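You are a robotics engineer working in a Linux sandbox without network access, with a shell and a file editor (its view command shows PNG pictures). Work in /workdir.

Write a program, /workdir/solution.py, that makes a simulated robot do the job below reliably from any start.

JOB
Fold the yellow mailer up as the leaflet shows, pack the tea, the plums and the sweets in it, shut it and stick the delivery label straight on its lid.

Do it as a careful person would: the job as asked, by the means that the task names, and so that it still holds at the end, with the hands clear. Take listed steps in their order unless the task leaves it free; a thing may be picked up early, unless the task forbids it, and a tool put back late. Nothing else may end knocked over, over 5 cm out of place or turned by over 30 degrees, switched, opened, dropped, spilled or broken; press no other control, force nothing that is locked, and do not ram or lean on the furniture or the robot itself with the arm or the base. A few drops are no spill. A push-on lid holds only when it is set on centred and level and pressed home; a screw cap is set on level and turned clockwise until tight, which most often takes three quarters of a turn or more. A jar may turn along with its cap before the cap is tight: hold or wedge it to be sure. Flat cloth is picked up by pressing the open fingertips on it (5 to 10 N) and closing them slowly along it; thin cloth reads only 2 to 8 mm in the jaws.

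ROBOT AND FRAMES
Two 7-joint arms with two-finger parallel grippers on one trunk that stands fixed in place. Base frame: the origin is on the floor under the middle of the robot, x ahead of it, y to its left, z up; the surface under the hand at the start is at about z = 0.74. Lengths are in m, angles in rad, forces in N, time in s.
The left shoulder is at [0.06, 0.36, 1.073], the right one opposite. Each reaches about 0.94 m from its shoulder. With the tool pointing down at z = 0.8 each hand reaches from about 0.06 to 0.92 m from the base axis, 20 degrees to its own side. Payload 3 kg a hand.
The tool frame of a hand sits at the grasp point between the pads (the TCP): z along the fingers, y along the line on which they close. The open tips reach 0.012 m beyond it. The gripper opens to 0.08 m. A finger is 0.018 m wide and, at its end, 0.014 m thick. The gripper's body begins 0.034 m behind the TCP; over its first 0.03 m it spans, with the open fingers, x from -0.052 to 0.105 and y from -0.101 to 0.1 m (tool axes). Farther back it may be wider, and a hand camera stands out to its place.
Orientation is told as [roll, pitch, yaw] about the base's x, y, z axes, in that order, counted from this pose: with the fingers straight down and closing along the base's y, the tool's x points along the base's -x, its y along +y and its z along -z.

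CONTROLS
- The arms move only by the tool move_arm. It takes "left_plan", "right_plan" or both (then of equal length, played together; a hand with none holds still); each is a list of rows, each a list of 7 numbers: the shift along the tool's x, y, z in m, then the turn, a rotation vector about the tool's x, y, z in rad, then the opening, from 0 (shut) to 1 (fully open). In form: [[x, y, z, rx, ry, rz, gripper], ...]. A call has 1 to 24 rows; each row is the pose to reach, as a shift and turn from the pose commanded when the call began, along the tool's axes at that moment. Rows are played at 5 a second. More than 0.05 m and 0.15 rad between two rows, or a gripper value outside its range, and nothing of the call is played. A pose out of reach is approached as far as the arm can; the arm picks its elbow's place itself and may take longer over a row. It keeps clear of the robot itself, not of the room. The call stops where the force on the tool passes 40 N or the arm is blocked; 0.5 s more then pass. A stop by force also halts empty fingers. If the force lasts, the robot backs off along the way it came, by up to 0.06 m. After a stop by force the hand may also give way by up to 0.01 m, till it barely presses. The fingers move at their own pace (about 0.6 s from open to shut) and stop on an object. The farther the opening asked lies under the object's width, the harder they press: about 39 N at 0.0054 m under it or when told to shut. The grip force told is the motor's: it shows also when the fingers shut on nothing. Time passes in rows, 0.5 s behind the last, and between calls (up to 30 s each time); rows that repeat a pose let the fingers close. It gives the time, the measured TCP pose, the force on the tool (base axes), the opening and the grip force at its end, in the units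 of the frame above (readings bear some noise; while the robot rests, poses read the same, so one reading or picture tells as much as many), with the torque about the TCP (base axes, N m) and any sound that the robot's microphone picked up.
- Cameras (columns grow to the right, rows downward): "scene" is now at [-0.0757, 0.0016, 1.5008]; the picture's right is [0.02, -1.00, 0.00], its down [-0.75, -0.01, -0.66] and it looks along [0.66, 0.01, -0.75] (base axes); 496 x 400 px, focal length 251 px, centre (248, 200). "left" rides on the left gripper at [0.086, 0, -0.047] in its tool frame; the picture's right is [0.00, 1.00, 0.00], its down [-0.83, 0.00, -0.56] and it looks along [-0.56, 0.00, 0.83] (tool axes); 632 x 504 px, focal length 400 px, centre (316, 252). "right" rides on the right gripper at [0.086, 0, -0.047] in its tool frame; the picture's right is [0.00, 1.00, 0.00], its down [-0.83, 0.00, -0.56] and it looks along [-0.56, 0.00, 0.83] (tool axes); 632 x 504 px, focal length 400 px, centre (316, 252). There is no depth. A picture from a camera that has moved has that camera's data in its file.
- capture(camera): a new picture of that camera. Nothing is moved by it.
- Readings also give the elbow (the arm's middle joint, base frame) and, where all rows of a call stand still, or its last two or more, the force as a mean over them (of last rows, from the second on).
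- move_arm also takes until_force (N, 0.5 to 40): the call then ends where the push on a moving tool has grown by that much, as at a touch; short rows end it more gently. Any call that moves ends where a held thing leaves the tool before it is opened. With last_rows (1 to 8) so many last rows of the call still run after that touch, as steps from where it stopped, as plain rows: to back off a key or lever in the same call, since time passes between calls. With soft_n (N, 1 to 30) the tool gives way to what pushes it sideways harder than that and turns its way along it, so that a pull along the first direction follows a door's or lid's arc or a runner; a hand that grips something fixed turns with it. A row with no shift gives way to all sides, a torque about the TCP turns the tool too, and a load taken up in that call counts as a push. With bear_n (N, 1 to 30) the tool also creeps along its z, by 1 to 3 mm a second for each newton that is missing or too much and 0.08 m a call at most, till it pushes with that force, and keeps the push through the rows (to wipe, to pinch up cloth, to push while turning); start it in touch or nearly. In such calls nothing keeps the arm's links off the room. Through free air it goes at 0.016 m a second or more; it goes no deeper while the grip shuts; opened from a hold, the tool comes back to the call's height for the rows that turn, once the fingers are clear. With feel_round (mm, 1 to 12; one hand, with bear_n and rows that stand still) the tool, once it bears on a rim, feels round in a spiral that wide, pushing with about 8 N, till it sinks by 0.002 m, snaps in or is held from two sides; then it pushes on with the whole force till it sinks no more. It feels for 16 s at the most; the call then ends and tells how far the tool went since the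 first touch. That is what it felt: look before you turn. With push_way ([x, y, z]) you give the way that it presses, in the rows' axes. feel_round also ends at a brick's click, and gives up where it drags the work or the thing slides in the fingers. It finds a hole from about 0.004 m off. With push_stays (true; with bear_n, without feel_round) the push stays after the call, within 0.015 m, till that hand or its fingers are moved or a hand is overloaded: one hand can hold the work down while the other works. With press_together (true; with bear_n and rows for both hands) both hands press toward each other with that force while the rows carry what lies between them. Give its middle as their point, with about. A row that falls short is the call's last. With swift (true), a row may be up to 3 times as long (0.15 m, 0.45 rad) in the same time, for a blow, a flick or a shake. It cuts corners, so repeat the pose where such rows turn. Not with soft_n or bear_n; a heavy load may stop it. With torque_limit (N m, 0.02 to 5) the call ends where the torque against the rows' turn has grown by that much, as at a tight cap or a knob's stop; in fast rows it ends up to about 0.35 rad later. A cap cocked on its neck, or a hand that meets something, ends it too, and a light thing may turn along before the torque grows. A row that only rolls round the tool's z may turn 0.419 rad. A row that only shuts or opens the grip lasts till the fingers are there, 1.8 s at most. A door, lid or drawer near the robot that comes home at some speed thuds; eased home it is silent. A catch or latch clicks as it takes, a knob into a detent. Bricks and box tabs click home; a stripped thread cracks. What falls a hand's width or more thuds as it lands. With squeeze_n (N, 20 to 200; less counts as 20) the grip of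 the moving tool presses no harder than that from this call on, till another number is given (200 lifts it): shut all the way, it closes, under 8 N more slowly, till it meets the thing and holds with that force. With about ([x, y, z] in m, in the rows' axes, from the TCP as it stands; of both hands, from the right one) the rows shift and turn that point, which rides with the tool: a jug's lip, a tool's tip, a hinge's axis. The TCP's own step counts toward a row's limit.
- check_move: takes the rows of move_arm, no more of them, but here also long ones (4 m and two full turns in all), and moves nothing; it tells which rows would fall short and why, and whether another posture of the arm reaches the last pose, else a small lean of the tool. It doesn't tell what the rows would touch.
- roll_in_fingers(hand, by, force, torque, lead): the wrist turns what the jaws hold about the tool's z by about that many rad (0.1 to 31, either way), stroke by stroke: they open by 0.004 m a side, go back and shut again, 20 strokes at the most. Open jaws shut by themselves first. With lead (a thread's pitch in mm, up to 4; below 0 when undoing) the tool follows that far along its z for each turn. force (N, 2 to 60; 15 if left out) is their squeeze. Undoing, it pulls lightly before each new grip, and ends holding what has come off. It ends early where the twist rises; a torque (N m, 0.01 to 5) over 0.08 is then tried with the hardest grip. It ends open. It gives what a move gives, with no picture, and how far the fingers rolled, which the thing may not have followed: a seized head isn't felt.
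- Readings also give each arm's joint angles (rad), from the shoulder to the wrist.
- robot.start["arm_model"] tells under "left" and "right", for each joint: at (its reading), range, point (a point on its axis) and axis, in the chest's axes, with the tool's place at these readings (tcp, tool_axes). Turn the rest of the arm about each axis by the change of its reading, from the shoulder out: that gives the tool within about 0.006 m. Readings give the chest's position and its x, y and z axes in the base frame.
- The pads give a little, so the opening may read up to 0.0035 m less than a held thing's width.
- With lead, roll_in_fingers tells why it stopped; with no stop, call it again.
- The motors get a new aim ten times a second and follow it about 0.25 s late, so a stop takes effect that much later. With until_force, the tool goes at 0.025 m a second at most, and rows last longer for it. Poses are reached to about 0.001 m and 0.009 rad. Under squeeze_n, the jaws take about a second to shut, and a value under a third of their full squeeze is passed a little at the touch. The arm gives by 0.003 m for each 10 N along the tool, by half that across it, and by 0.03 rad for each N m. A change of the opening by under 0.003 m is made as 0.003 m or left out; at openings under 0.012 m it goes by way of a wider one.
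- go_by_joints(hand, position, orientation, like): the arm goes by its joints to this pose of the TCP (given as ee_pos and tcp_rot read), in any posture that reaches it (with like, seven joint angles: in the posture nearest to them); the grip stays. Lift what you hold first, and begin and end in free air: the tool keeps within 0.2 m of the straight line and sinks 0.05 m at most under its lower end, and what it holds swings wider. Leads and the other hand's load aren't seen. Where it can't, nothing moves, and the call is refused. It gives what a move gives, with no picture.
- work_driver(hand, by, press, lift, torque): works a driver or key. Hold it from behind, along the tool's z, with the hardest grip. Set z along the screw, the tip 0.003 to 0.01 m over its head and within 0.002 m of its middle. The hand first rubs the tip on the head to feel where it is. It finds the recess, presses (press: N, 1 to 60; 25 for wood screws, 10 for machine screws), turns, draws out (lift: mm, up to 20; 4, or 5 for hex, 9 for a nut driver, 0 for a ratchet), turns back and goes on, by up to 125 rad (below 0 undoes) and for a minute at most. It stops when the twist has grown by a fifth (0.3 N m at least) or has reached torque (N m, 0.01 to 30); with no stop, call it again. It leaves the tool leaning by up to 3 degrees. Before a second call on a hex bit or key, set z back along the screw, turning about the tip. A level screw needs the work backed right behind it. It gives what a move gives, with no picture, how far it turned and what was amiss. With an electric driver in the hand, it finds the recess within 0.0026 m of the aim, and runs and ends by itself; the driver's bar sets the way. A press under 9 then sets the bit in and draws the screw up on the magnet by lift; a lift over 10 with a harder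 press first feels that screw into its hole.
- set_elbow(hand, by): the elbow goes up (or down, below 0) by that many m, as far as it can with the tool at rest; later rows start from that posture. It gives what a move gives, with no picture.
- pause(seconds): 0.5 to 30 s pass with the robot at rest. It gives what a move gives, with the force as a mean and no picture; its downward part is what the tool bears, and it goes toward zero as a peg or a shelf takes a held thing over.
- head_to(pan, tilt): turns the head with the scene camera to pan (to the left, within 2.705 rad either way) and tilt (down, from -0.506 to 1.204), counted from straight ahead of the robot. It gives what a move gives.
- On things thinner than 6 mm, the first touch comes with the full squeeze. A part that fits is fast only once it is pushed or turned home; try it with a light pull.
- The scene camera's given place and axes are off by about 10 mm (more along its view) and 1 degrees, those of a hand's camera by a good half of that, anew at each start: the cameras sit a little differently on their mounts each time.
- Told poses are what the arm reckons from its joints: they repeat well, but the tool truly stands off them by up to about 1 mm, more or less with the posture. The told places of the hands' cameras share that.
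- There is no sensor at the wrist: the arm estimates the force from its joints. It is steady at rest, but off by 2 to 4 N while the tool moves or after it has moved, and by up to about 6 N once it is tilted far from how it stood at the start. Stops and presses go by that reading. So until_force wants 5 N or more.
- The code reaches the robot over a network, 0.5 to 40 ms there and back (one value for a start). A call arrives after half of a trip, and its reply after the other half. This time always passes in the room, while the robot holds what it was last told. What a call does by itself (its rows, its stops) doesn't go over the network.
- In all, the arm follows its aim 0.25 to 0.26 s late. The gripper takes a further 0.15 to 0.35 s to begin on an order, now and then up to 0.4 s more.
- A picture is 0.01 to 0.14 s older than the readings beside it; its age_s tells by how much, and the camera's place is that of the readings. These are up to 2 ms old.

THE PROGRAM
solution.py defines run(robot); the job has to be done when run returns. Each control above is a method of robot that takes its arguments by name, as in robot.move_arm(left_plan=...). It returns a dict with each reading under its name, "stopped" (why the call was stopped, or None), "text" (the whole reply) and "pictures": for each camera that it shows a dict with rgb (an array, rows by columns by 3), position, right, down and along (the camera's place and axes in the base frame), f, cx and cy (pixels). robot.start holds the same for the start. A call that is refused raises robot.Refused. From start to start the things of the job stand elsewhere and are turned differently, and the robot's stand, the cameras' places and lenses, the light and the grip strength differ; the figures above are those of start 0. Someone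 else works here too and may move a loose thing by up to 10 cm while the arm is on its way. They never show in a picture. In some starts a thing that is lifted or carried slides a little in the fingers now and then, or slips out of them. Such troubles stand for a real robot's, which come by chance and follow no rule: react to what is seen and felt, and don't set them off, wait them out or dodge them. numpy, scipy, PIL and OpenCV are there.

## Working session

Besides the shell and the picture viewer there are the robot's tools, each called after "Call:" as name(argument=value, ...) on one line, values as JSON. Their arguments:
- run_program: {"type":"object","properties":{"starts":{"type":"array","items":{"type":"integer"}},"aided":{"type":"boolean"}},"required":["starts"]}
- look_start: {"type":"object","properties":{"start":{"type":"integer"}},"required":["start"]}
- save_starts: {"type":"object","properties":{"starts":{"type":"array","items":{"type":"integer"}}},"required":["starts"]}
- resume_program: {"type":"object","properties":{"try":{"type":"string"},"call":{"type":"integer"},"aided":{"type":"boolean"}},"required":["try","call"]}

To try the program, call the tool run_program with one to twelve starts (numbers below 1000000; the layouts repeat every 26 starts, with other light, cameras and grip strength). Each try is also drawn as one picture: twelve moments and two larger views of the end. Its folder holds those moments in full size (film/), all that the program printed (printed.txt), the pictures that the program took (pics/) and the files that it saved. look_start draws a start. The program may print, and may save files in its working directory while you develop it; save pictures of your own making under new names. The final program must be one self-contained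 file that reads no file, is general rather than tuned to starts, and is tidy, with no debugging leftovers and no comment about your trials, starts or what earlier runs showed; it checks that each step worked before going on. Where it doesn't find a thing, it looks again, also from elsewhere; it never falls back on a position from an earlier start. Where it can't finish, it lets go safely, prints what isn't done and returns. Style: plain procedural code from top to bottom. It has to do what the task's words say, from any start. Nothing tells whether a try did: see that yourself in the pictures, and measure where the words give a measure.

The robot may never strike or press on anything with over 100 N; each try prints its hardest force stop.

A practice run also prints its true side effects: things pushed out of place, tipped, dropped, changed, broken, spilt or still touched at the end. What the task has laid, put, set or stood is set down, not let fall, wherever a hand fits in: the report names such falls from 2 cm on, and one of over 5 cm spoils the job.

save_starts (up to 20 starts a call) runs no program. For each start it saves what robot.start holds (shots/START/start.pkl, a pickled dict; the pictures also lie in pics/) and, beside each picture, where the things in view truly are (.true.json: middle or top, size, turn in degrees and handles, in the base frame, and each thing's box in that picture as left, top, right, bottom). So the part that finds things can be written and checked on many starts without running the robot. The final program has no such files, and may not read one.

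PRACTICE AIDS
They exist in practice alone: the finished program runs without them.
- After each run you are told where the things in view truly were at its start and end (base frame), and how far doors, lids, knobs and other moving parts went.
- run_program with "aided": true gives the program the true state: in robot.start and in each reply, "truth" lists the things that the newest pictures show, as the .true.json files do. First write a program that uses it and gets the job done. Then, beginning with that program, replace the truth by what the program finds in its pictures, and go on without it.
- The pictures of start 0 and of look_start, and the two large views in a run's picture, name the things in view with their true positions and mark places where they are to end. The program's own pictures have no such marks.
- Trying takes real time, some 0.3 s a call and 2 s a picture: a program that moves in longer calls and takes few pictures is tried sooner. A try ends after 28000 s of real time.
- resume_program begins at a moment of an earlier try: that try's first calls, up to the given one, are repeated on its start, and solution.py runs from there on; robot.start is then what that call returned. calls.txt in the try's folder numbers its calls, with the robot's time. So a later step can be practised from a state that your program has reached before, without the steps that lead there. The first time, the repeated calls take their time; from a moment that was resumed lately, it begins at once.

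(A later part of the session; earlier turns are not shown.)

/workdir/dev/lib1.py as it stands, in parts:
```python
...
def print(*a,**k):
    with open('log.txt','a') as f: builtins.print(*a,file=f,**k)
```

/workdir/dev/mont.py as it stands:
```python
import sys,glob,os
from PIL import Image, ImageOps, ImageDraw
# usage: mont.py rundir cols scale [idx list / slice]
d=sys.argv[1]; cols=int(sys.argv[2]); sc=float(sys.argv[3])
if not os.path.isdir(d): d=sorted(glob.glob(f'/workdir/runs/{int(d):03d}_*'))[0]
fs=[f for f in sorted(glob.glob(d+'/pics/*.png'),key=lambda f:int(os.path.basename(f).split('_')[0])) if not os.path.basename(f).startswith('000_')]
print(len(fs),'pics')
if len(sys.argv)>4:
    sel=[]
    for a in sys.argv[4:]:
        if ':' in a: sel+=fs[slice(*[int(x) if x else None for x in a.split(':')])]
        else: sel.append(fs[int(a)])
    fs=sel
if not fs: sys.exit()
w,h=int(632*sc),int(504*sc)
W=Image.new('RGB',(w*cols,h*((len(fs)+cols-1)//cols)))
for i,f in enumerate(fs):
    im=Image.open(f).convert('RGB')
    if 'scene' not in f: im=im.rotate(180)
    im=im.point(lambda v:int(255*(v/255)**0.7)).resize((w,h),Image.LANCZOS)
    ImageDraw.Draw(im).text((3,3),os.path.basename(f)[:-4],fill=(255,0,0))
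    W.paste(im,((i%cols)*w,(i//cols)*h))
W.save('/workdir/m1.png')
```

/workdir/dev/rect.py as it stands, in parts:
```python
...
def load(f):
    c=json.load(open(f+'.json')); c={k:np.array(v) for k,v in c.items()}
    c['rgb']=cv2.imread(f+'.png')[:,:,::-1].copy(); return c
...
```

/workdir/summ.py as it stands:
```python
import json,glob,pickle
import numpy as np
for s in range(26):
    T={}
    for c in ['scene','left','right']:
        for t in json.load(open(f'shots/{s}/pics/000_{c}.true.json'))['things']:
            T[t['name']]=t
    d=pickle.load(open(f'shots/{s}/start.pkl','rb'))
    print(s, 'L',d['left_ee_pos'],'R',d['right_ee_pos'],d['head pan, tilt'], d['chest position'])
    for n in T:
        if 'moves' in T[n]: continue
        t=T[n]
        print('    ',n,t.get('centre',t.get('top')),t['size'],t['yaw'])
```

```bash
cd /workdir; ls; cat dev/lib1.py; cat dev/res.sh
```

```text
dev
m1.png
m2.png
pics
runs
shots
solution.py
start0
summ.py
import numpy as np, cv2, time
from scipy.spatial.transform import Rotation as Rot
R0=np.diag([-1.,1.,-1.])
S={}
np.set_printoptions(precision=4,suppress=True,linewidth=200)
def rpy2R(r): return Rot.from_euler('xyz',r).as_matrix()@R0
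def R2rpy(R): return Rot.from_matrix(R@R0.T).as_euler('xyz')
def unit(v): v=np.array(v,float); return v/np.linalg.norm(v)
def rotv(v): return Rot.from_rotvec(np.array(v,float)).as_matrix()
def Rz(a): return rotv([0,0,a])
D=np.pi/180
def meas(h):
    r=S['r']; return np.array(r[h+'_ee_pos']),rpy2R(r[h+'_tcp_rot'])
def init(robot):
    S['robot']=robot; S['r']=robot.start; S['g']={h:min(1,robot.start[h+'_opening']/0.08) for h in ('left','right')}
    S['g']={h:(0. if g<0.1 else g) for h,g in S['g'].items()}
    S['cmd']={h:meas(h) for h in ('left','right')}; S['T']={}
def densify(h,way,step,rstep):
    p0,Ra=S['cmd'][h]; g0=S['g'][h]; out=[]
    for w in way:
        p,R=np.array(w[0],float),w[1]; g=w[2] if len(w)>2 and w[2] is not None else g0
        rv=Rot.from_matrix(R@Ra.T).as_rotvec()
        n=int(max(1,np.ceil(np.linalg.norm(p-p0)/step),np.ceil(np.linalg.norm(rv)/rstep)))
        out.append((p0,Ra,p,rv,g,n)); p0,Ra,g0=p,R,g
    return out
def play(ways,step=0.045,rstep=0.13,**kw):
    segs={h:densify(h,w,step,rstep) for h,w in ways.items()}
    m=len(next(iter(segs.values()))); pts={h:[] for h in ways}
    for k in range(m):
        n=max(s[k][5] for s in segs.values())
        for h,s in segs.items():
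            p0,Ra,p,rv,g,_=s[k]
            pts[h]+=[(p0+(p-p0)*i/n,rotv(rv*i/n)@Ra,g) for i in range(1,n+1)]
    N=len(pts[h])
    for a in range(0,N,24):
        plans={}
        for h in ways:
            p0,Ra=S['cmd'][h]
            plans[h+'_plan']=[[float(x) for x in list(Ra.T@(p-p0))+list(Rot.from_matrix(Ra.T@R).as_rotvec())+[g]] for p,R,g in pts[h][a:a+24]]
        r=S['robot'].move_arm(**plans,**kw); S['r']=r
        for h in ways:
            p,R,g=pts[h][a:a+24][-1]; S['g'][h]=g; pm,Rm=meas(h)
            if r['stopped'] or 'bear_n' in kw or 'soft_n' in kw or np.linalg.norm(pm-p)>0.02:
                if not r['stopped'] and not kw: print('SHORT',h,p,pm,[l for l in r['text'].split('\n') if 'short' in l]); raise SystemExit
                S['cmd'][h]=(pm,Rm if np.linalg.norm(Rot.from_matrix(Rm@R.T).as_rotvec())>0.03 else R)
            else: S['cmd'][h]=(p,R)
        if r['stopped']:
            if 'until_force' not in kw: print('STOPPED',r['stopped'])
            return r
    return r
def move(h,p,R=None,g=None,**kw):
    return play({h:[(p,S['cmd'][h][1] if R is None else R,g)]},**kw)
def rel(h,d,g=None,**kw): return move(h,S['cmd'][h][0]+np.array(d),None,g,**kw)
def grip(h,g,**kw): return move(h,S['cmd'][h][0],None,g,**kw)
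def show(h,tag=''):
    r=S['r']; print(f"t{r['t']:.1f}",tag,h[0],'cmd',S['cmd'][h][0],'meas',np.array(r[h+'_ee_pos']),'F',r[h+'_force'],'op',r[h+'_opening'],r['stopped'] or '',[ (k,v) for k,v in r.items() if 'sound' in k or 'heard' in k])
def cam_pose(c,look,up):
    along=unit(np.array(look)-c); down=-(np.array(up)-along*(along@np.array(up))); down=unit(down); right=np.cross(down,along)
    Ct=np.array([[0,1,0],[-0.8263,0,-0.5632],[-0.5632,0,0.8263]]).T
    R=np.array([right,down,along]).T@Ct.T
    return c-R@np.array([0.086,0,-0.047]),R
def snap(cam='scene',tag=''):
    r=S['robot'].capture(camera=cam); out=[]
    for t in r.get('truth',[]):
        n=t['name'].replace('yellow mailer ','')
        S['T'][n]=t
        if 'now' in t and abs(t['now'])>0.5: out.append(f"{n}={t['now']}")
        if n=='yellow mailer': out.append(f"M{t['centre']} y{t['yaw']} t{t['tilt']}")
    print('  snap',cam,tag,'; '.join(out)); return r
def frame(c,yaw):
    S['o']=np.array([c[0],c[1],0.74]); S['yaw']=yaw
def W(x,y=None,z=None):
    v=np.array(x,float) if y is None else np.array([x,y,z],float)
    return S['o']+Rz(S['yaw'])@v
def V(x,y=None,z=None):
    v=np.array(x,float) if y is None else np.array([x,y,z],float)
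    return Rz(S['yaw'])@v
def tool(zdir,xdir):
    z=unit(V(zdir)); x=V(xdir); x=unit(x-z*(z@x)); return np.array([x,np.cross(z,x),z]).T
import builtins
def print(*a,**k):
    with open('log.txt','a') as f: builtins.print(*a,file=f,**k)
#!/bin/bash
cd /workdir; d=$(ls -d runs/* | sort -t/ -k2 -n | tail -1); echo $d; cat $d/log.txt | cut -c1-260; cat $d/printed.txt | tail -4
[ -n "$1" ] && python3 dev/mont.py $d "$@"
```

View /workdir/start0/pics/000_scene.png

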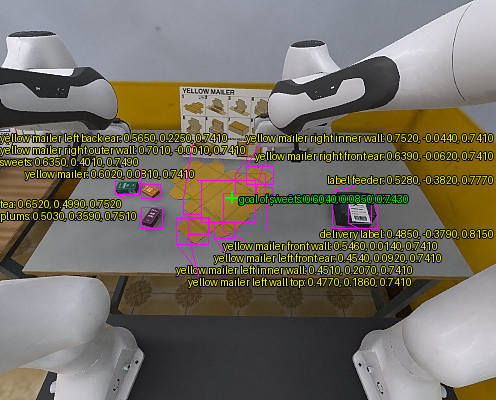

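```bash
cd /workdir; ls runs; sed -n '/^def print/,$p' solution.py; python3 summ.py | cut -c1-220; ls dev; ls runs/*024*/ runs/*024*/film
```

```text
003_start6
004_start7
005_start7
006_start7
007_start7
008_start7
009_start7
009_start9
010_start7
011_start7
012_start7
013_start7
014_start7
015_start7
016_start7
017_start7
018_start7
019_start7
020_start7
021_start7
022_start7
023_start7
024_start7
025_start7
def print(*a,**k):
    with open('log.txt','a') as f: builtins.print(*a,file=f,**k)
def d2(a): return np.array([np.cos(a*D),np.sin(a*D)])
def side_pose(x,z,tilt,w,Y=0.0,s=1,a=0.0,g=None):
    # point of the outer pad 'a' behind its tip lies at (x,z); tool tilted outboard by tilt; opening w
    t=tilt*D; zd=np.array([-s*np.sin(t),0,-np.cos(t)]); n=np.array([-s*np.cos(t),0,np.sin(t)])
    p=np.array([s*x,Y,z])+(a-0.012)*zd+n*w/2
    return (W(p),tool(zd,[0,-1,0]),w/0.08 if g is None else g)
def inner_pose(x,z,tilt,w):
    t=tilt*D; n=np.array([-np.cos(t),np.sin(t)]); p=np.array([x,z])-n*(w+0.007)
    return side_pose(p[0],p[1],tilt,w)
def snd(): print('   ',[l for l in S['r']['text'].split('\n') if 'click' in l or 'sound' in l or 'hear' in l],S['r']['right_grip_force'])
def st(tag): show('right',tag); snd(); snap('right',tag)
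def run(robot):
    init(robot)
    frame((0.488,-0.070),-90*D)
    S['g']={'left':0,'right':0.15}
    S['cmd']['right']=side_pose(0.099,0.024,0,0.012)[:2]
    w=0.018
    play({'right':[side_pose(0.084+w,0.027,0,w)]*4})
    play({'left':[(S['cmd']['left'][0],S['cmd']['left'][1],0.6)]*5}); st('open')
    play({'right':[side_pose(0.087+w,0.017,0,w)]},step=0.001); st('palm')
    play({'right':[side_pose(0.092+w,0.017,0,w)]},step=0.001); st('out')
    play({'right':[side_pose(0.092+w,0.007,0,w)]},step=0.001); st('down')
    for k in range(3):
        S['r']=robot.pause(seconds=4); st('wait')
    play({'right':[side_pose(0.086+w,0.02,0,w),side_pose(0.086+w,0.09,0,w)]},step=0.01); st('rel')
0 L [0.429, 0.3775, 1.0724] R [0.5167, -0.1106, 1.0378] [0.019, 0.848] [-0.0, 0.0001, 1.0729]
     yellow mailer [0.602, 0.081, 0.741] [0.196, 0.115, 0.003] -40.0
     tea [0.652, 0.499, 0.752] [0.044, 0.078, 0.024] 5.0
     yellow mailer inside [0.604, 0.085, 0.743] [0.152, 0.088] -40.0
     plums [0.503, 0.359, 0.751] [0.04, 0.072, 0.022] -106.0
     sweets [0.635, 0.401, 0.749] [0.04, 0.064, 0.018] -31.0
     delivery label [0.485, -0.379, 0.815] [0.06, 0.08, 0.0] -95.0
     label feeder [0.528, -0.382, 0.777] [0.12, 0.118, 0.075] -95.0
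1 L [0.5969, 0.3375, 1.0647] R [0.5651, -0.1898, 1.0794] [-0.096, 0.759] [-0.0, -0.0001, 1.073]
     yellow mailer [0.476, -0.002, 0.741] [0.196, 0.115, 0.003] -68.0
     tea [0.777, 0.216, 0.752] [0.044, 0.078, 0.024] 145.0
     yellow mailer inside [0.48, 0.0, 0.743] [0.152, 0.088] -68.0
     plums [0.676, 0.196, 0.751] [0.04, 0.072, 0.022] 94.0
     sweets [0.591, 0.323, 0.749] [0.04, 0.064, 0.018] 145.0
     delivery label [0.664, -0.417, 0.815] [0.06, 0.08, 0.0] -76.0
     label feeder [0.706, -0.406, 0.777] [0.12, 0.118, 0.075] -76.0
2 L [0.508, 0.325, 1.0376] R [0.6405, -0.1979, 1.068] [0.058, 0.85] [-0.0, -0.0003, 1.073]
     yellow mailer [0.528, -0.043, 0.741] [0.196, 0.115, 0.003] -104.0
     tea [0.733, 0.33, 0.752] [0.044, 0.078, 0.024] -66.0
     yellow mailer inside [0.532, -0.044, 0.743] [0.152, 0.088] -104.0
     plums [0.501, 0.236, 0.751] [0.04, 0.072, 0.022] 81.0
     sweets [0.589, 0.349, 0.749] [0.04, 0.064, 0.018] -41.0
     delivery label [0.684, -0.313, 0.815] [0.06, 0.08, 0.0] -88.0
     label feeder [0.726, -0.312, 0.777] [0.12, 0.118, 0.075] -88.0
3 L [0.4287, 0.5171, 0.9765] R [0.6219, 0.0085, 1.0231] [0.105, 0.955] [-0.0, 0.0, 1.073]
     yellow mailer [0.382, 0.125, 0.741] [0.196, 0.115, 0.003] -122.0
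     tea [0.569, 0.54, 0.752] [0.044, 0.078, 0.024] 124.0
     yellow mailer inside [0.385, 0.123, 0.743] [0.152, 0.088] -122.0
     plums [0.309, 0.339, 0.751] [0.04, 0.072, 0.022] 44.0
     sweets [0.428, 0.414, 0.749] [0.04, 0.064, 0.018] 96.0
     delivery label [0.412, -0.296, 0.815] [0.06, 0.08, 0.0] -99.0
     leaflet [0.838, 0.005, 0.873] [0.42, 0.193, 0.265] -109.0
4 L [0.4607, 0.4248, 0.9968] R [0.5483, -0.0188, 1.0504] [0.194, 0.916] [-0.0, 0.0001, 1.0729]
     yellow mailer [0.381, 0.141, 0.741] [0.196, 0.115, 0.003] -100.0
     tea [0.581, 0.484, 0.752] [0.044, 0.078, 0.024] 65.0
     yellow mailer inside [0.385, 0.14, 0.743] [0.152, 0.088] -100.0
     plums [0.619, 0.298, 0.751] [0.04, 0.072, 0.022] -51.0
     sweets [0.444, 0.474, 0.749] [0.04, 0.064, 0.018] 31.0
     delivery label [0.479, -0.214, 0.815] [0.06, 0.08, 0.0] -125.0
5 L [0.5668, 0.3373, 1.0575] R [0.6396, -0.1181, 1.0008] [0.042, 0.829] [-0.0001, 0.0001, 1.0731]
     yellow mailer [0.532, 0.042, 0.741] [0.196, 0.115, 0.003] -116.0
     tea [0.606, 0.463, 0.752] [0.044, 0.078, 0.024] 131.0
     yellow mailer inside [0.535, 0.04, 0.743] [0.152, 0.088] -116.0
     plums [0.504, 0.319, 0.751] [0.04, 0.072, 0.022] -164.0
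     sweets [0.665, 0.309, 0.749] [0.04, 0.064, 0.018] -138.0
     delivery label [0.741, -0.333, 0.815] [0.06, 0.08, 0.0] -77.0
     label feeder [0.783, -0.324, 0.777] [0.12, 0.118, 0.075] -77.0
6 L [0.4829, 0.4351, 1.0648] R [0.6387, -0.0351, 1.0532] [0.143, 0.86] [-0.0001, 0.0, 1.0731]
     yellow mailer [0.479, 0.103, 0.741] [0.196, 0.115, 0.003] -109.0
     tea [0.709, 0.447, 0.752] [0.044, 0.078, 0.024] 112.0
     yellow mailer inside [0.483, 0.102, 0.743] [0.152, 0.088] -109.0
     plums [0.511, 0.381, 0.751] [0.04, 0.072, 0.022] 112.0
     sweets [0.675, 0.349, 0.749] [0.04, 0.064, 0.018] -43.0
     delivery label [0.64, -0.239, 0.815] [0.06, 0.08, 0.0] -89.0
     label feeder [0.683, -0.239, 0.777] [0.12, 0.118, 0.075] -89.0
     leaflet [0.919, 0.063, 0.873] [0.42, 0.193, 0.265] -75.0
7 L [0.5622, 0.2962, 1.0471] R [0.6397, -0.2089, 1.026] [-0.103, 0.911] [-0.0001, 0.0001, 1.073]
     yellow mailer [0.483, -0.07, 0.741] [0.196, 0.115, 0.003] -92.0
     tea [0.6, 0.191, 0.752] [0.044, 0.078, 0.024] 150.0
     yellow mailer inside [0.487, -0.07, 0.743] [0.152, 0.088] -92.0
     plums [0.604, 0.305, 0.751] [0.04, 0.072, 0.022] 93.0
     sweets [0.434, 0.243, 0.749] [0.04, 0.064, 0.018] 127.0
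     delivery label [0.54, -0.504, 0.815] [0.06, 0.08, 0.0] -68.0
8 L [0.603, 0.2321, 0.9834] R [0.5288, -0.1847, 0.9939] [-0.056, 0.909] [-0.0001, -0.0001, 1.073]
     yellow mailer [0.391, -0.046, 0.741] [0.196, 0.115, 0.003] -86.0
     tea [0.548, 0.181, 0.752] [0.044, 0.078, 0.024] -66.0
     yellow mailer inside [0.395, -0.045, 0.743] [0.152, 0.088] -86.0
     plums [0.53, 0.301, 0.751] [0.04, 0.072, 0.022] 154.0
     sweets [0.663, 0.198, 0.749] [0.04, 0.064, 0.018] -20.0
     delivery label [0.514, -0.402, 0.815] [0.06, 0.08, 0.0] -69.0
     label feeder [0.554, -0.386, 0.777] [0.12, 0.118, 0.075] -69.0
9 L [0.4616, 0.3451, 1.0086] R [0.6333, -0.1964, 0.9811] [0.014, 0.918] [-0.0, 0.0001, 1.0728]
     yellow mailer [0.377, 0.015, 0.741] [0.196, 0.115, 0.003] -92.0
     tea [0.65, 0.205, 0.752] [0.044, 0.078, 0.024] 146.0
     yellow mailer inside [0.381, 0.014, 0.743] [0.152, 0.088] -92.0
     plums [0.494, 0.244, 0.751] [0.04, 0.072, 0.022] 18.0
     sweets [0.529, 0.383, 0.749] [0.04, 0.064, 0.018] -38.0
     delivery label [0.579, -0.371, 0.815] [0.06, 0.08, 0.0] -106.0
     label feeder [0.621, -0.383, 0.777] [0.12, 0.118, 0.075] -106.0
10 L [0.4426, 0.3832, 1.0587] R [0.5058, -0.131, 1.0255] [0.065, 0.885] [-0.0001, 0.0, 1.0729]
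     yellow mailer [0.539, 0.039, 0.741] [0.196, 0.115, 0.003] 131.0
     tea [0.676, 0.331, 0.752] [0.044, 0.078, 0.024] -56.0
     yellow mailer inside [0.536, 0.036, 0.743] [0.152, 0.088] 131.0
     plums [0.455, 0.452, 0.751] [0.04, 0.072, 0.022] -52.0
     sweets [0.387, 0.308, 0.749] [0.04, 0.064, 0.018] -126.0
     delivery label [0.488, -0.322, 0.815] [0.06, 0.08, 0.0] -120.0
     label feeder [0.525, -0.343, 0.777] [0.12, 0.118, 0.075] -120.0
11 L [0.3911, 0.3967, 1.0056] R [0.6711, 0.009, 1.0166] [0.065, 1.038] [0.0001, 0.0, 1.0731]
     yellow mailer [0.477, 0.037, 0.741] [0.196, 0.115, 0.003] -5.0
     tea [0.606, 0.427, 0.752] [0.044, 0.078, 0.024] 107.0
     yellow mailer inside [0.478, 0.041, 0.743] [0.152, 0.088] -5.0
     plums [0.432, 0.382, 0.751] [0.04, 0.072, 0.022] 36.0
     sweets [0.439, 0.477, 0.749] [0.04, 0.064, 0.018] -82.0
     delivery label [0.474, -0.246, 0.815] [0.06, 0.08, 0.0] -98.0
     leaflet [0.884, -0.029, 0.873] [0.42, 0.193, 0.265] -87.0
12 L [0.5532, 0.2222, 0.9823] R [0.6437, -0.2558, 0.9821] [-0.024, 0.834] [0.0001, -0.0001, 1.0729]
     yellow mailer [0.612, -0.054, 0.741] [0.196, 0.115, 0.003] 80.0
     tea [0.471, 0.28, 0.752] [0.044, 0.078, 0.024] -9.0
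     yellow mailer inside [0.608, -0.054, 0.743] [0.152, 0.088] 80.0
     plums [0.495, 0.19, 0.751] [0.04, 0.072, 0.022] 83.0
     sweets [0.594, 0.286, 0.749] [0.04, 0.064, 0.018] -129.0
     delivery label [0.646, -0.343, 0.815] [0.06, 0.08, 0.0] -112.0
     label feeder [0.686, -0.359, 0.777] [0.12, 0.118, 0.075] -112.0
13 L [0.4131, 0.4102, 1.031] R [0.5142, 0.0169, 0.9828] [0.202, 0.972] [-0.0001, 0.0001, 1.0732]
     yellow mailer [0.51, 0.083, 0.741] [0.196, 0.115, 0.003] -41.0
     tea [0.64, 0.419, 0.752] [0.044, 0.078, 0.024] 91.0
     yellow mailer inside [0.512, 0.086, 0.743] [0.152, 0.088] -41.0
     plums [0.429, 0.463, 0.751] [0.04, 0.072, 0.022] -69.0
     sweets [0.723, 0.489, 0.749] [0.04, 0.064, 0.018] -166.0
     delivery label [0.455, -0.315, 0.815] [0.06, 0.08, 0.0] -72.0
14 L [0.448, 0.3276, 1.0351] R [0.6574, -0.1925, 1.0289] [-0.003, 0.894] [-0.0001, -0.0001, 1.0729]
     yellow mailer [0.586, -0.004, 0.741] [0.196, 0.115, 0.003] -12.0
     tea [0.605, 0.339, 0.752] [0.044, 0.078, 0.024] 104.0
     yellow mailer inside [0.586, 0.0, 0.743] [0.152, 0.088] -12.0
     plums [0.594, 0.431, 0.751] [0.04, 0.072, 0.022] -55.0
     sweets [0.401, 0.226, 0.749] [0.04, 0.064, 0.018] 57.0
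     delivery label [0.599, -0.348, 0.815] [0.06, 0.08, 0.0] -59.0
     label feeder [0.636, -0.326, 0.777] [0.12, 0.118, 0.075] -59.0
15 L [0.6179, 0.2786, 1.0647] R [0.4627, -0.2449, 1.0139] [-0.194, 0.846] [0.0001, 0.0001, 1.0731]
     yellow mailer [0.609, -0.11, 0.741] [0.196, 0.115, 0.003] -44.0
     tea [0.726, 0.251, 0.752] [0.044, 0.078, 0.024] 62.0
     yellow mailer inside [0.612, -0.107, 0.743] [0.152, 0.088] -44.0
     plums [0.503, 0.144, 0.751] [0.04, 0.072, 0.022] 53.0
     sweets [0.607, 0.185, 0.749] [0.04, 0.064, 0.018] -176.0
     delivery label [0.461, -0.5, 0.815] [0.06, 0.08, 0.0] -68.0
     label feeder [0.501, -0.484, 0.777] [0.12, 0.118, 0.075] -68.0
16 L [0.4176, 0.4411, 1.0559] R [0.4851, -0.0141, 1.065] [0.117, 0.883] [0.0001, -0.0, 1.073]
     yellow mailer [0.401, 0.136, 0.741] [0.196, 0.115, 0.003] -110.0
     tea [0.562, 0.379, 0.752] [0.044, 0.078, 0.024] -129.0
     yellow mailer inside [0.405, 0.134, 0.743] [0.152, 0.088] -110.0
     plums [0.488, 0.54, 0.751] [0.04, 0.072, 0.022] -101.0
     sweets [0.373, 0.371, 0.749] [0.04, 0.064, 0.018] -26.0
     delivery label [0.537, -0.215, 0.815] [0.06, 0.08, 0.0] -123.0
17 L [0.4247, 0.4697, 1.0501] R [0.5551, 0.0268, 1.0155] [0.162, 0.873] [-0.0001, -0.0, 1.0729]
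     yellow mailer [0.4, 0.154, 0.741] [0.196, 0.115, 0.003] -102.0
     tea [0.542, 0.492, 0.752] [0.044, 0.078, 0.024] -177.0
     yellow mailer inside [0.404, 0.153, 0.743] [0.152, 0.088] -102.0
     plums [0.387, 0.509, 0.751] [0.04, 0.072, 0.022] 171.0
     sweets [0.637, 0.388, 0.749] [0.04, 0.064, 0.018] -130.0
     delivery label [0.423, -0.104, 0.815] [0.06, 0.08, 0.0] -121.0
     label feeder [0.459, -0.126, 0.777] [0.12, 0.118, 0.075] -121.0
18 L [0.5129, 0.2858, 0.982] R [0.6287, -0.2519, 1.0076] [0.075, 0.941] [-0.0001, -0.0, 1.073]
     yellow mailer [0.451, -0.092, 0.741] [0.196, 0.115, 0.003] -7.0
     tea [0.604, 0.25, 0.752] [0.044, 0.078, 0.024] -108.0
     yellow mailer inside [0.451, -0.088, 0.743] [0.152, 0.088] -7.0
     plums [0.384, 0.438, 0.751] [0.04, 0.072, 0.022] -92.0
     sweets [0.307, 0.25, 0.749] [0.04, 0.064, 0.018] -113.0
     delivery label [0.57, -0.345, 0.815] [0.06, 0.08, 0.0] -116.0
     label feeder [0.608, -0.364, 0.777] [0.12, 0.118, 0.075] -116.0
19 L [0.534, 0.2942, 1.0623] R [0.64, -0.0995, 1.0793] [0.01, 0.883] [-0.0001, -0.0, 1.0729]
     yellow mailer [0.465, -0.028, 0.741] [0.196, 0.115, 0.003] -21.0
     tea [0.754, 0.251, 0.752] [0.044, 0.078, 0.024] 4.0
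     yellow mailer inside [0.466, -0.025, 0.743] [0.152, 0.088] -21.0
     plums [0.486, 0.389, 0.751] [0.04, 0.072, 0.022] -47.0
     sweets [0.369, 0.36, 0.749] [0.04, 0.064, 0.018] -176.0
     delivery label [0.535, -0.358, 0.815] [0.06, 0.08, 0.0] -75.0
     leaflet [0.927, -0.045, 0.873] [0.42, 0.193, 0.265] -87.0
20 L [0.5138, 0.1758, 0.9928] R [0.5317, -0.2872, 1.0657] [-0.136, 0.848] [0.0001, 0.0, 1.073]
     yellow mailer [0.565, -0.143, 0.741] [0.196, 0.115, 0.003] 90.0
     tea [0.772, 0.109, 0.752] [0.044, 0.078, 0.024] -4.0
     yellow mailer inside [0.561, -0.143, 0.743] [0.152, 0.088] 90.0
     plums [0.557, 0.331, 0.751] [0.04, 0.072, 0.022] 87.0
     sweets [0.522, 0.212, 0.749] [0.04, 0.064, 0.018] -122.0
     delivery label [0.531, -0.468, 0.815] [0.06, 0.08, 0.0] -75.0
     label feeder [0.572, -0.457, 0.777] [0.12, 0.118, 0.075] -75.0
21 L [0.4838, 0.484, 1.0142] R [0.5775, -0.0157, 1.0792] [-0.007, 0.883] [-0.0001, 0.0, 1.0731]
     yellow mailer [0.566, 0.152, 0.741] [0.196, 0.115, 0.003] 157.0
     tea [0.65, 0.349, 0.752] [0.044, 0.078, 0.024] -155.0
     yellow mailer inside [0.565, 0.148, 0.743] [0.152, 0.088] 157.0
     plums [0.45, 0.43, 0.751] [0.04, 0.072, 0.022] -172.0
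     sweets [0.639, 0.448, 0.749] [0.04, 0.064, 0.018] -1.0
     delivery label [0.434, -0.322, 0.815] [0.06, 0.08, 0.0] -125.0
22 L [0.3935, 0.4174, 1.0038] R [0.5358, 0.0296, 1.0626] [0.155, 0.906] [0.0, -0.0, 1.0732]
     yellow mailer [0.46, 0.097, 0.741] [0.196, 0.115, 0.003] -97.0
     tea [0.634, 0.433, 0.752] [0.044, 0.078, 0.024] 60.0
     yellow mailer inside [0.463, 0.096, 0.743] [0.152, 0.088] -97.0
     plums [0.319, 0.364, 0.751] [0.04, 0.072, 0.022] 56.0
     sweets [0.55, 0.552, 0.749] [0.04, 0.064, 0.018] 24.0
     delivery label [0.541, -0.235, 0.815] [0.06, 0.08, 0.0] -77.0
23 L [0.4695, 0.3936, 1.005] R [0.4088, -0.0376, 1.0831] [0.227, 0.812] [-0.0001, 0.0, 1.0731]
     yellow mailer [0.539, 0.122, 0.741] [0.196, 0.115, 0.003] -74.0
     tea [0.6, 0.364, 0.752] [0.044, 0.078, 0.024] 102.0
     yellow mailer inside [0.543, 0.123, 0.743] [0.152, 0.088] -74.0
     plums [0.543, 0.462, 0.751] [0.04, 0.072, 0.022] 142.0
     sweets [0.755, 0.51, 0.749] [0.04, 0.064, 0.018] -38.0
     delivery label [0.69, -0.156, 0.815] [0.06, 0.08, 0.0] -58.0
24 L [0.5759, 0.2111, 1.0511] R [0.6412, -0.2451, 1.0234] [-0.049, 0.817] [0.0001, -0.0, 1.073]
     yellow mailer [0.565, -0.158, 0.741] [0.196, 0.115, 0.003] 109.0
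     tea [0.815, 0.336, 0.752] [0.044, 0.078, 0.024] 160.0
     yellow mailer inside [0.562, -0.16, 0.743] [0.152, 0.088] 109.0
     plums [0.65, 0.196, 0.751] [0.04, 0.072, 0.022] 94.0
     sweets [0.627, 0.314, 0.749] [0.04, 0.064, 0.018] -113.0
     delivery label [0.735, -0.409, 0.815] [0.06, 0.08, 0.0] -111.0
     label feeder [0.775, -0.424, 0.777] [0.12, 0.118, 0.075] -111.0
25 L [0.53, 0.2692, 1.0437] R [0.6123, -0.1096, 1.081] [-0.033, 0.942] [-0.0002, -0.0, 1.0729]
     yellow mailer [0.395, -0.03, 0.741] [0.196, 0.115, 0.003] -87.0
     tea [0.576, 0.188, 0.752] [0.044, 0.078, 0.024] 10.0
     yellow mailer inside [0.399, -0.03, 0.743] [0.152, 0.088] -87.0
     plums [0.552, 0.408, 0.751] [0.04, 0.072, 0.022] 95.0
     sweets [0.429, 0.304, 0.749] [0.04, 0.064, 0.018] 4.0
     delivery label [0.455, -0.39, 0.815] [0.06, 0.08, 0.0] -63.0
     leaflet [0.835, -0.015, 0.873] [0.42, 0.193, 0.265] -71.0
lib0.py
lib1.py
mont.py
rect.py
res.sh
runs/024_start7/:
calls.txt
film
film.png
log.txt
pics
printed.txt
solution.py

runs/024_start7/film:
00_284s.png
01_284s.png
02_284s.png
03_284s.png
04_284s.png
05_284s.png
06_296s.png
07_296s.png
08_296s.png
09_296s.png
10_296s.png
11_296s.png
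```

```bash
cd /workdir; ls shots/7 shots/7/*; python3 - <<'E'
import pickle,json
d=pickle.load(open('shots/7/start.pkl','rb'))
for k,v in d.items():
    if k=='pictures': print(k,{c:{kk:(vv if kk!='rgb' else vv.shape) for kk,vv in p.items()} for c,p in v.items()})
    else: print(k,str(v)[:3000])
E
```

```text
shots/7/start.pkl

shots/7:
pics
start.pkl

shots/7/pics:
000_left.json
000_left.png
000_left.true.json
000_right.json
000_right.png
000_right.true.json
000_scene.json
000_scene.png
000_scene.true.json
stopped None
text t: 0.0
left_ee_pos: [0.5622, 0.2962, 1.0471]
left_tcp_rot: [0.0, 0.0, 0.002]
left_force: [0.0, 0.0, 0.0]
left_moment: [0.0, 0.0, 0.0]
left_opening: 0.08
left_grip_force: 0.0
left_joint angles: [0.075, -0.096, 0.051, 2.246, 0.005, 0.991, 0.122]
left_elbow: [0.111, 0.352, 1.3949]
right_ee_pos: [0.6397, -0.2089, 1.026]
right_tcp_rot: [0.0, 0.0, 0.002]
right_force: [0.0, 0.0, 0.0]
right_moment: [0.0, 0.0, 0.0]
right_opening: 0.08
right_grip_force: 0.1
right_joint angles: [0.18, 0.194, 0.079, 1.937, -0.017, 1.011, 0.265]
right_elbow: [0.198, -0.3279, 1.3671]
chest position: [-0.0001, 0.0001, 1.073]
chest axes: [[1.0, 0.0004, 0.0], [-0.0004, 1.0, 0.0], [0.0, 0.0, 1.0]]
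head pan, tilt: [-0.103, 0.911]
t 0.0
left_ee_pos [0.5622, 0.2962, 1.0471]
left_tcp_rot [0.0, 0.0, 0.002]
left_force [0.0, 0.0, 0.0]
left_moment [0.0, 0.0, 0.0]
left_opening 0.08
left_grip_force 0.0
left_joint angles [0.075, -0.096, 0.051, 2.246, 0.005, 0.991, 0.122]
left_elbow [0.111, 0.352, 1.3949]
right_ee_pos [0.6397, -0.2089, 1.026]
right_tcp_rot [0.0, 0.0, 0.002]
right_force [0.0, 0.0, 0.0]
right_moment [0.0, 0.0, 0.0]
right_opening 0.08
right_grip_force 0.1
right_joint angles [0.18, 0.194, 0.079, 1.937, -0.017, 1.011, 0.265]
right_elbow [0.198, -0.3279, 1.3671]
chest position [-0.0001, 0.0001, 1.073]
chest axes [[1.0, 0.0004, 0.0], [-0.0004, 1.0, 0.0], [0.0, 0.0, 1.0]]
head pan, tilt [-0.103, 0.911]
pictures {'scene': {'position': array([-0.0802, -0.0087,  1.4953]), 'right': array([-0.103 , -0.9947,  0.    ]), 'down': array([-0.7855,  0.0814, -0.6135]), 'along': array([ 0.6103, -0.0632, -0.7897]), 'f': 200.5, 'cx': 248.0, 'cy': 200.0, 'age_s': 0.031, 'rgb': (400, 496, 3)}, 'right': {'position': array([ 0.5514, -0.2097,  1.072 ]), 'right': array([-3.e-04,  1.e+00, -3.e-04]), 'down': array([8.275e-01, 4.000e-04, 5.614e-01]), 'along': array([ 0.5614, -0.    , -0.8275]), 'f': 400.5, 'cx': 316.0, 'cy': 252.0, 'age_s': 0.048, 'rgb': (504, 632, 3)}, 'left': {'position': array([0.4758, 0.2962, 1.0947]), 'right': array([2.e-04, 1.e+00, 4.e-04]), 'down': array([ 8.276e-01, -4.000e-04,  5.614e-01]), 'along': array([ 5.614e-01,  2.000e-04, -8.276e-01]), 'f': 400.5, 'cx': 316.0, 'cy': 252.0, 'age_s': 0.036, 'rgb': (504, 632, 3)}}
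arm_model {'left': {'at': [0.0754, -0.09599, 0.05027, 2.24624, 0.00576, 0.9917, 0.1227], 'range': [[-2.86234, 2.86234], [-1.72788, 1.72788], [-2.86234, 2.86234], [0.10472, 3.03687], [-2.86234, 2.86234], [-0.57596, 3.12414], [-3.64774, 2.07694]], 'point': [[0.06, 0.36, 0.0], [0.06, 0.36, 0.0], [0.0298, 0.3623, 0.3145], [0.1113, 0.352, 0.3224], [0.475, 0.3068, 0.1812], [0.475, 0.3068, 0.1812], [0.5623, 0.2961, 0.0742]], 'axis': [[0.0, 0.0, -1.0], [0.0754, 0.9972, 0.0], [0.0956, -0.0072, -0.9954], [0.1251, 0.9921, 0.0048], [-0.8305, 0.1021, 0.5476], [0.122, 0.9925, 0.0], [0.0003, 0.0, 1.0]], 'slides': [False, False, False, False, False, False, False], 'tcp': [0.5622, 0.2961, -0.0258], 'tool_axes': [[-1.0, -0.0005, 0.0003], [-0.0005, 1.0, 0.0], [-0.0003, 0.0, -1.0]]}, 'right': {'at': [0.18029, 0.19426, 0.07854, 1.93766, -0.01815, 1.01055, 0.26616], 'range': [[-2.86234, 2.86234], [-1.72788, 1.72788], [-2.86234, 2.86234], [0.10472, 3.03687], [-2.86234, 2.86234], [-0.57596, 3.12414], [-3.64774, 2.07694]], 'point': [[0.06, -0.36, 0.0], [0.06, -0.36, 0.0], [0.12, -0.3491, 0.3101], [0.1983, -0.3282, 0.2942], [0.5547, -0.2323, 0.1599], [0.5547, -0.2323, 0.1599], [0.6395, -0.2091, 0.0528]], 'axis': [[0.0, 0.0, 1.0], [-0.1794, 0.9838, 0.0], [0.19, 0.0346, 0.9812], [-0.2545, 0.967, 0.0151], [0.817, 0.2233, -0.5317], [-0.2638, 0.9646, -0.0002], [-0.0004, -0.0003, -1.0]], 'slides': [False, False, False, False, False, False, False], 'tcp': [0.6395, -0.2092, -0.0472], 'tool_axes': [[-1.0, -0.0009, 0.0004], [-0.0009, 1.0, -0.0003], [-0.0004, -0.0003, -1.0]]}}
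```

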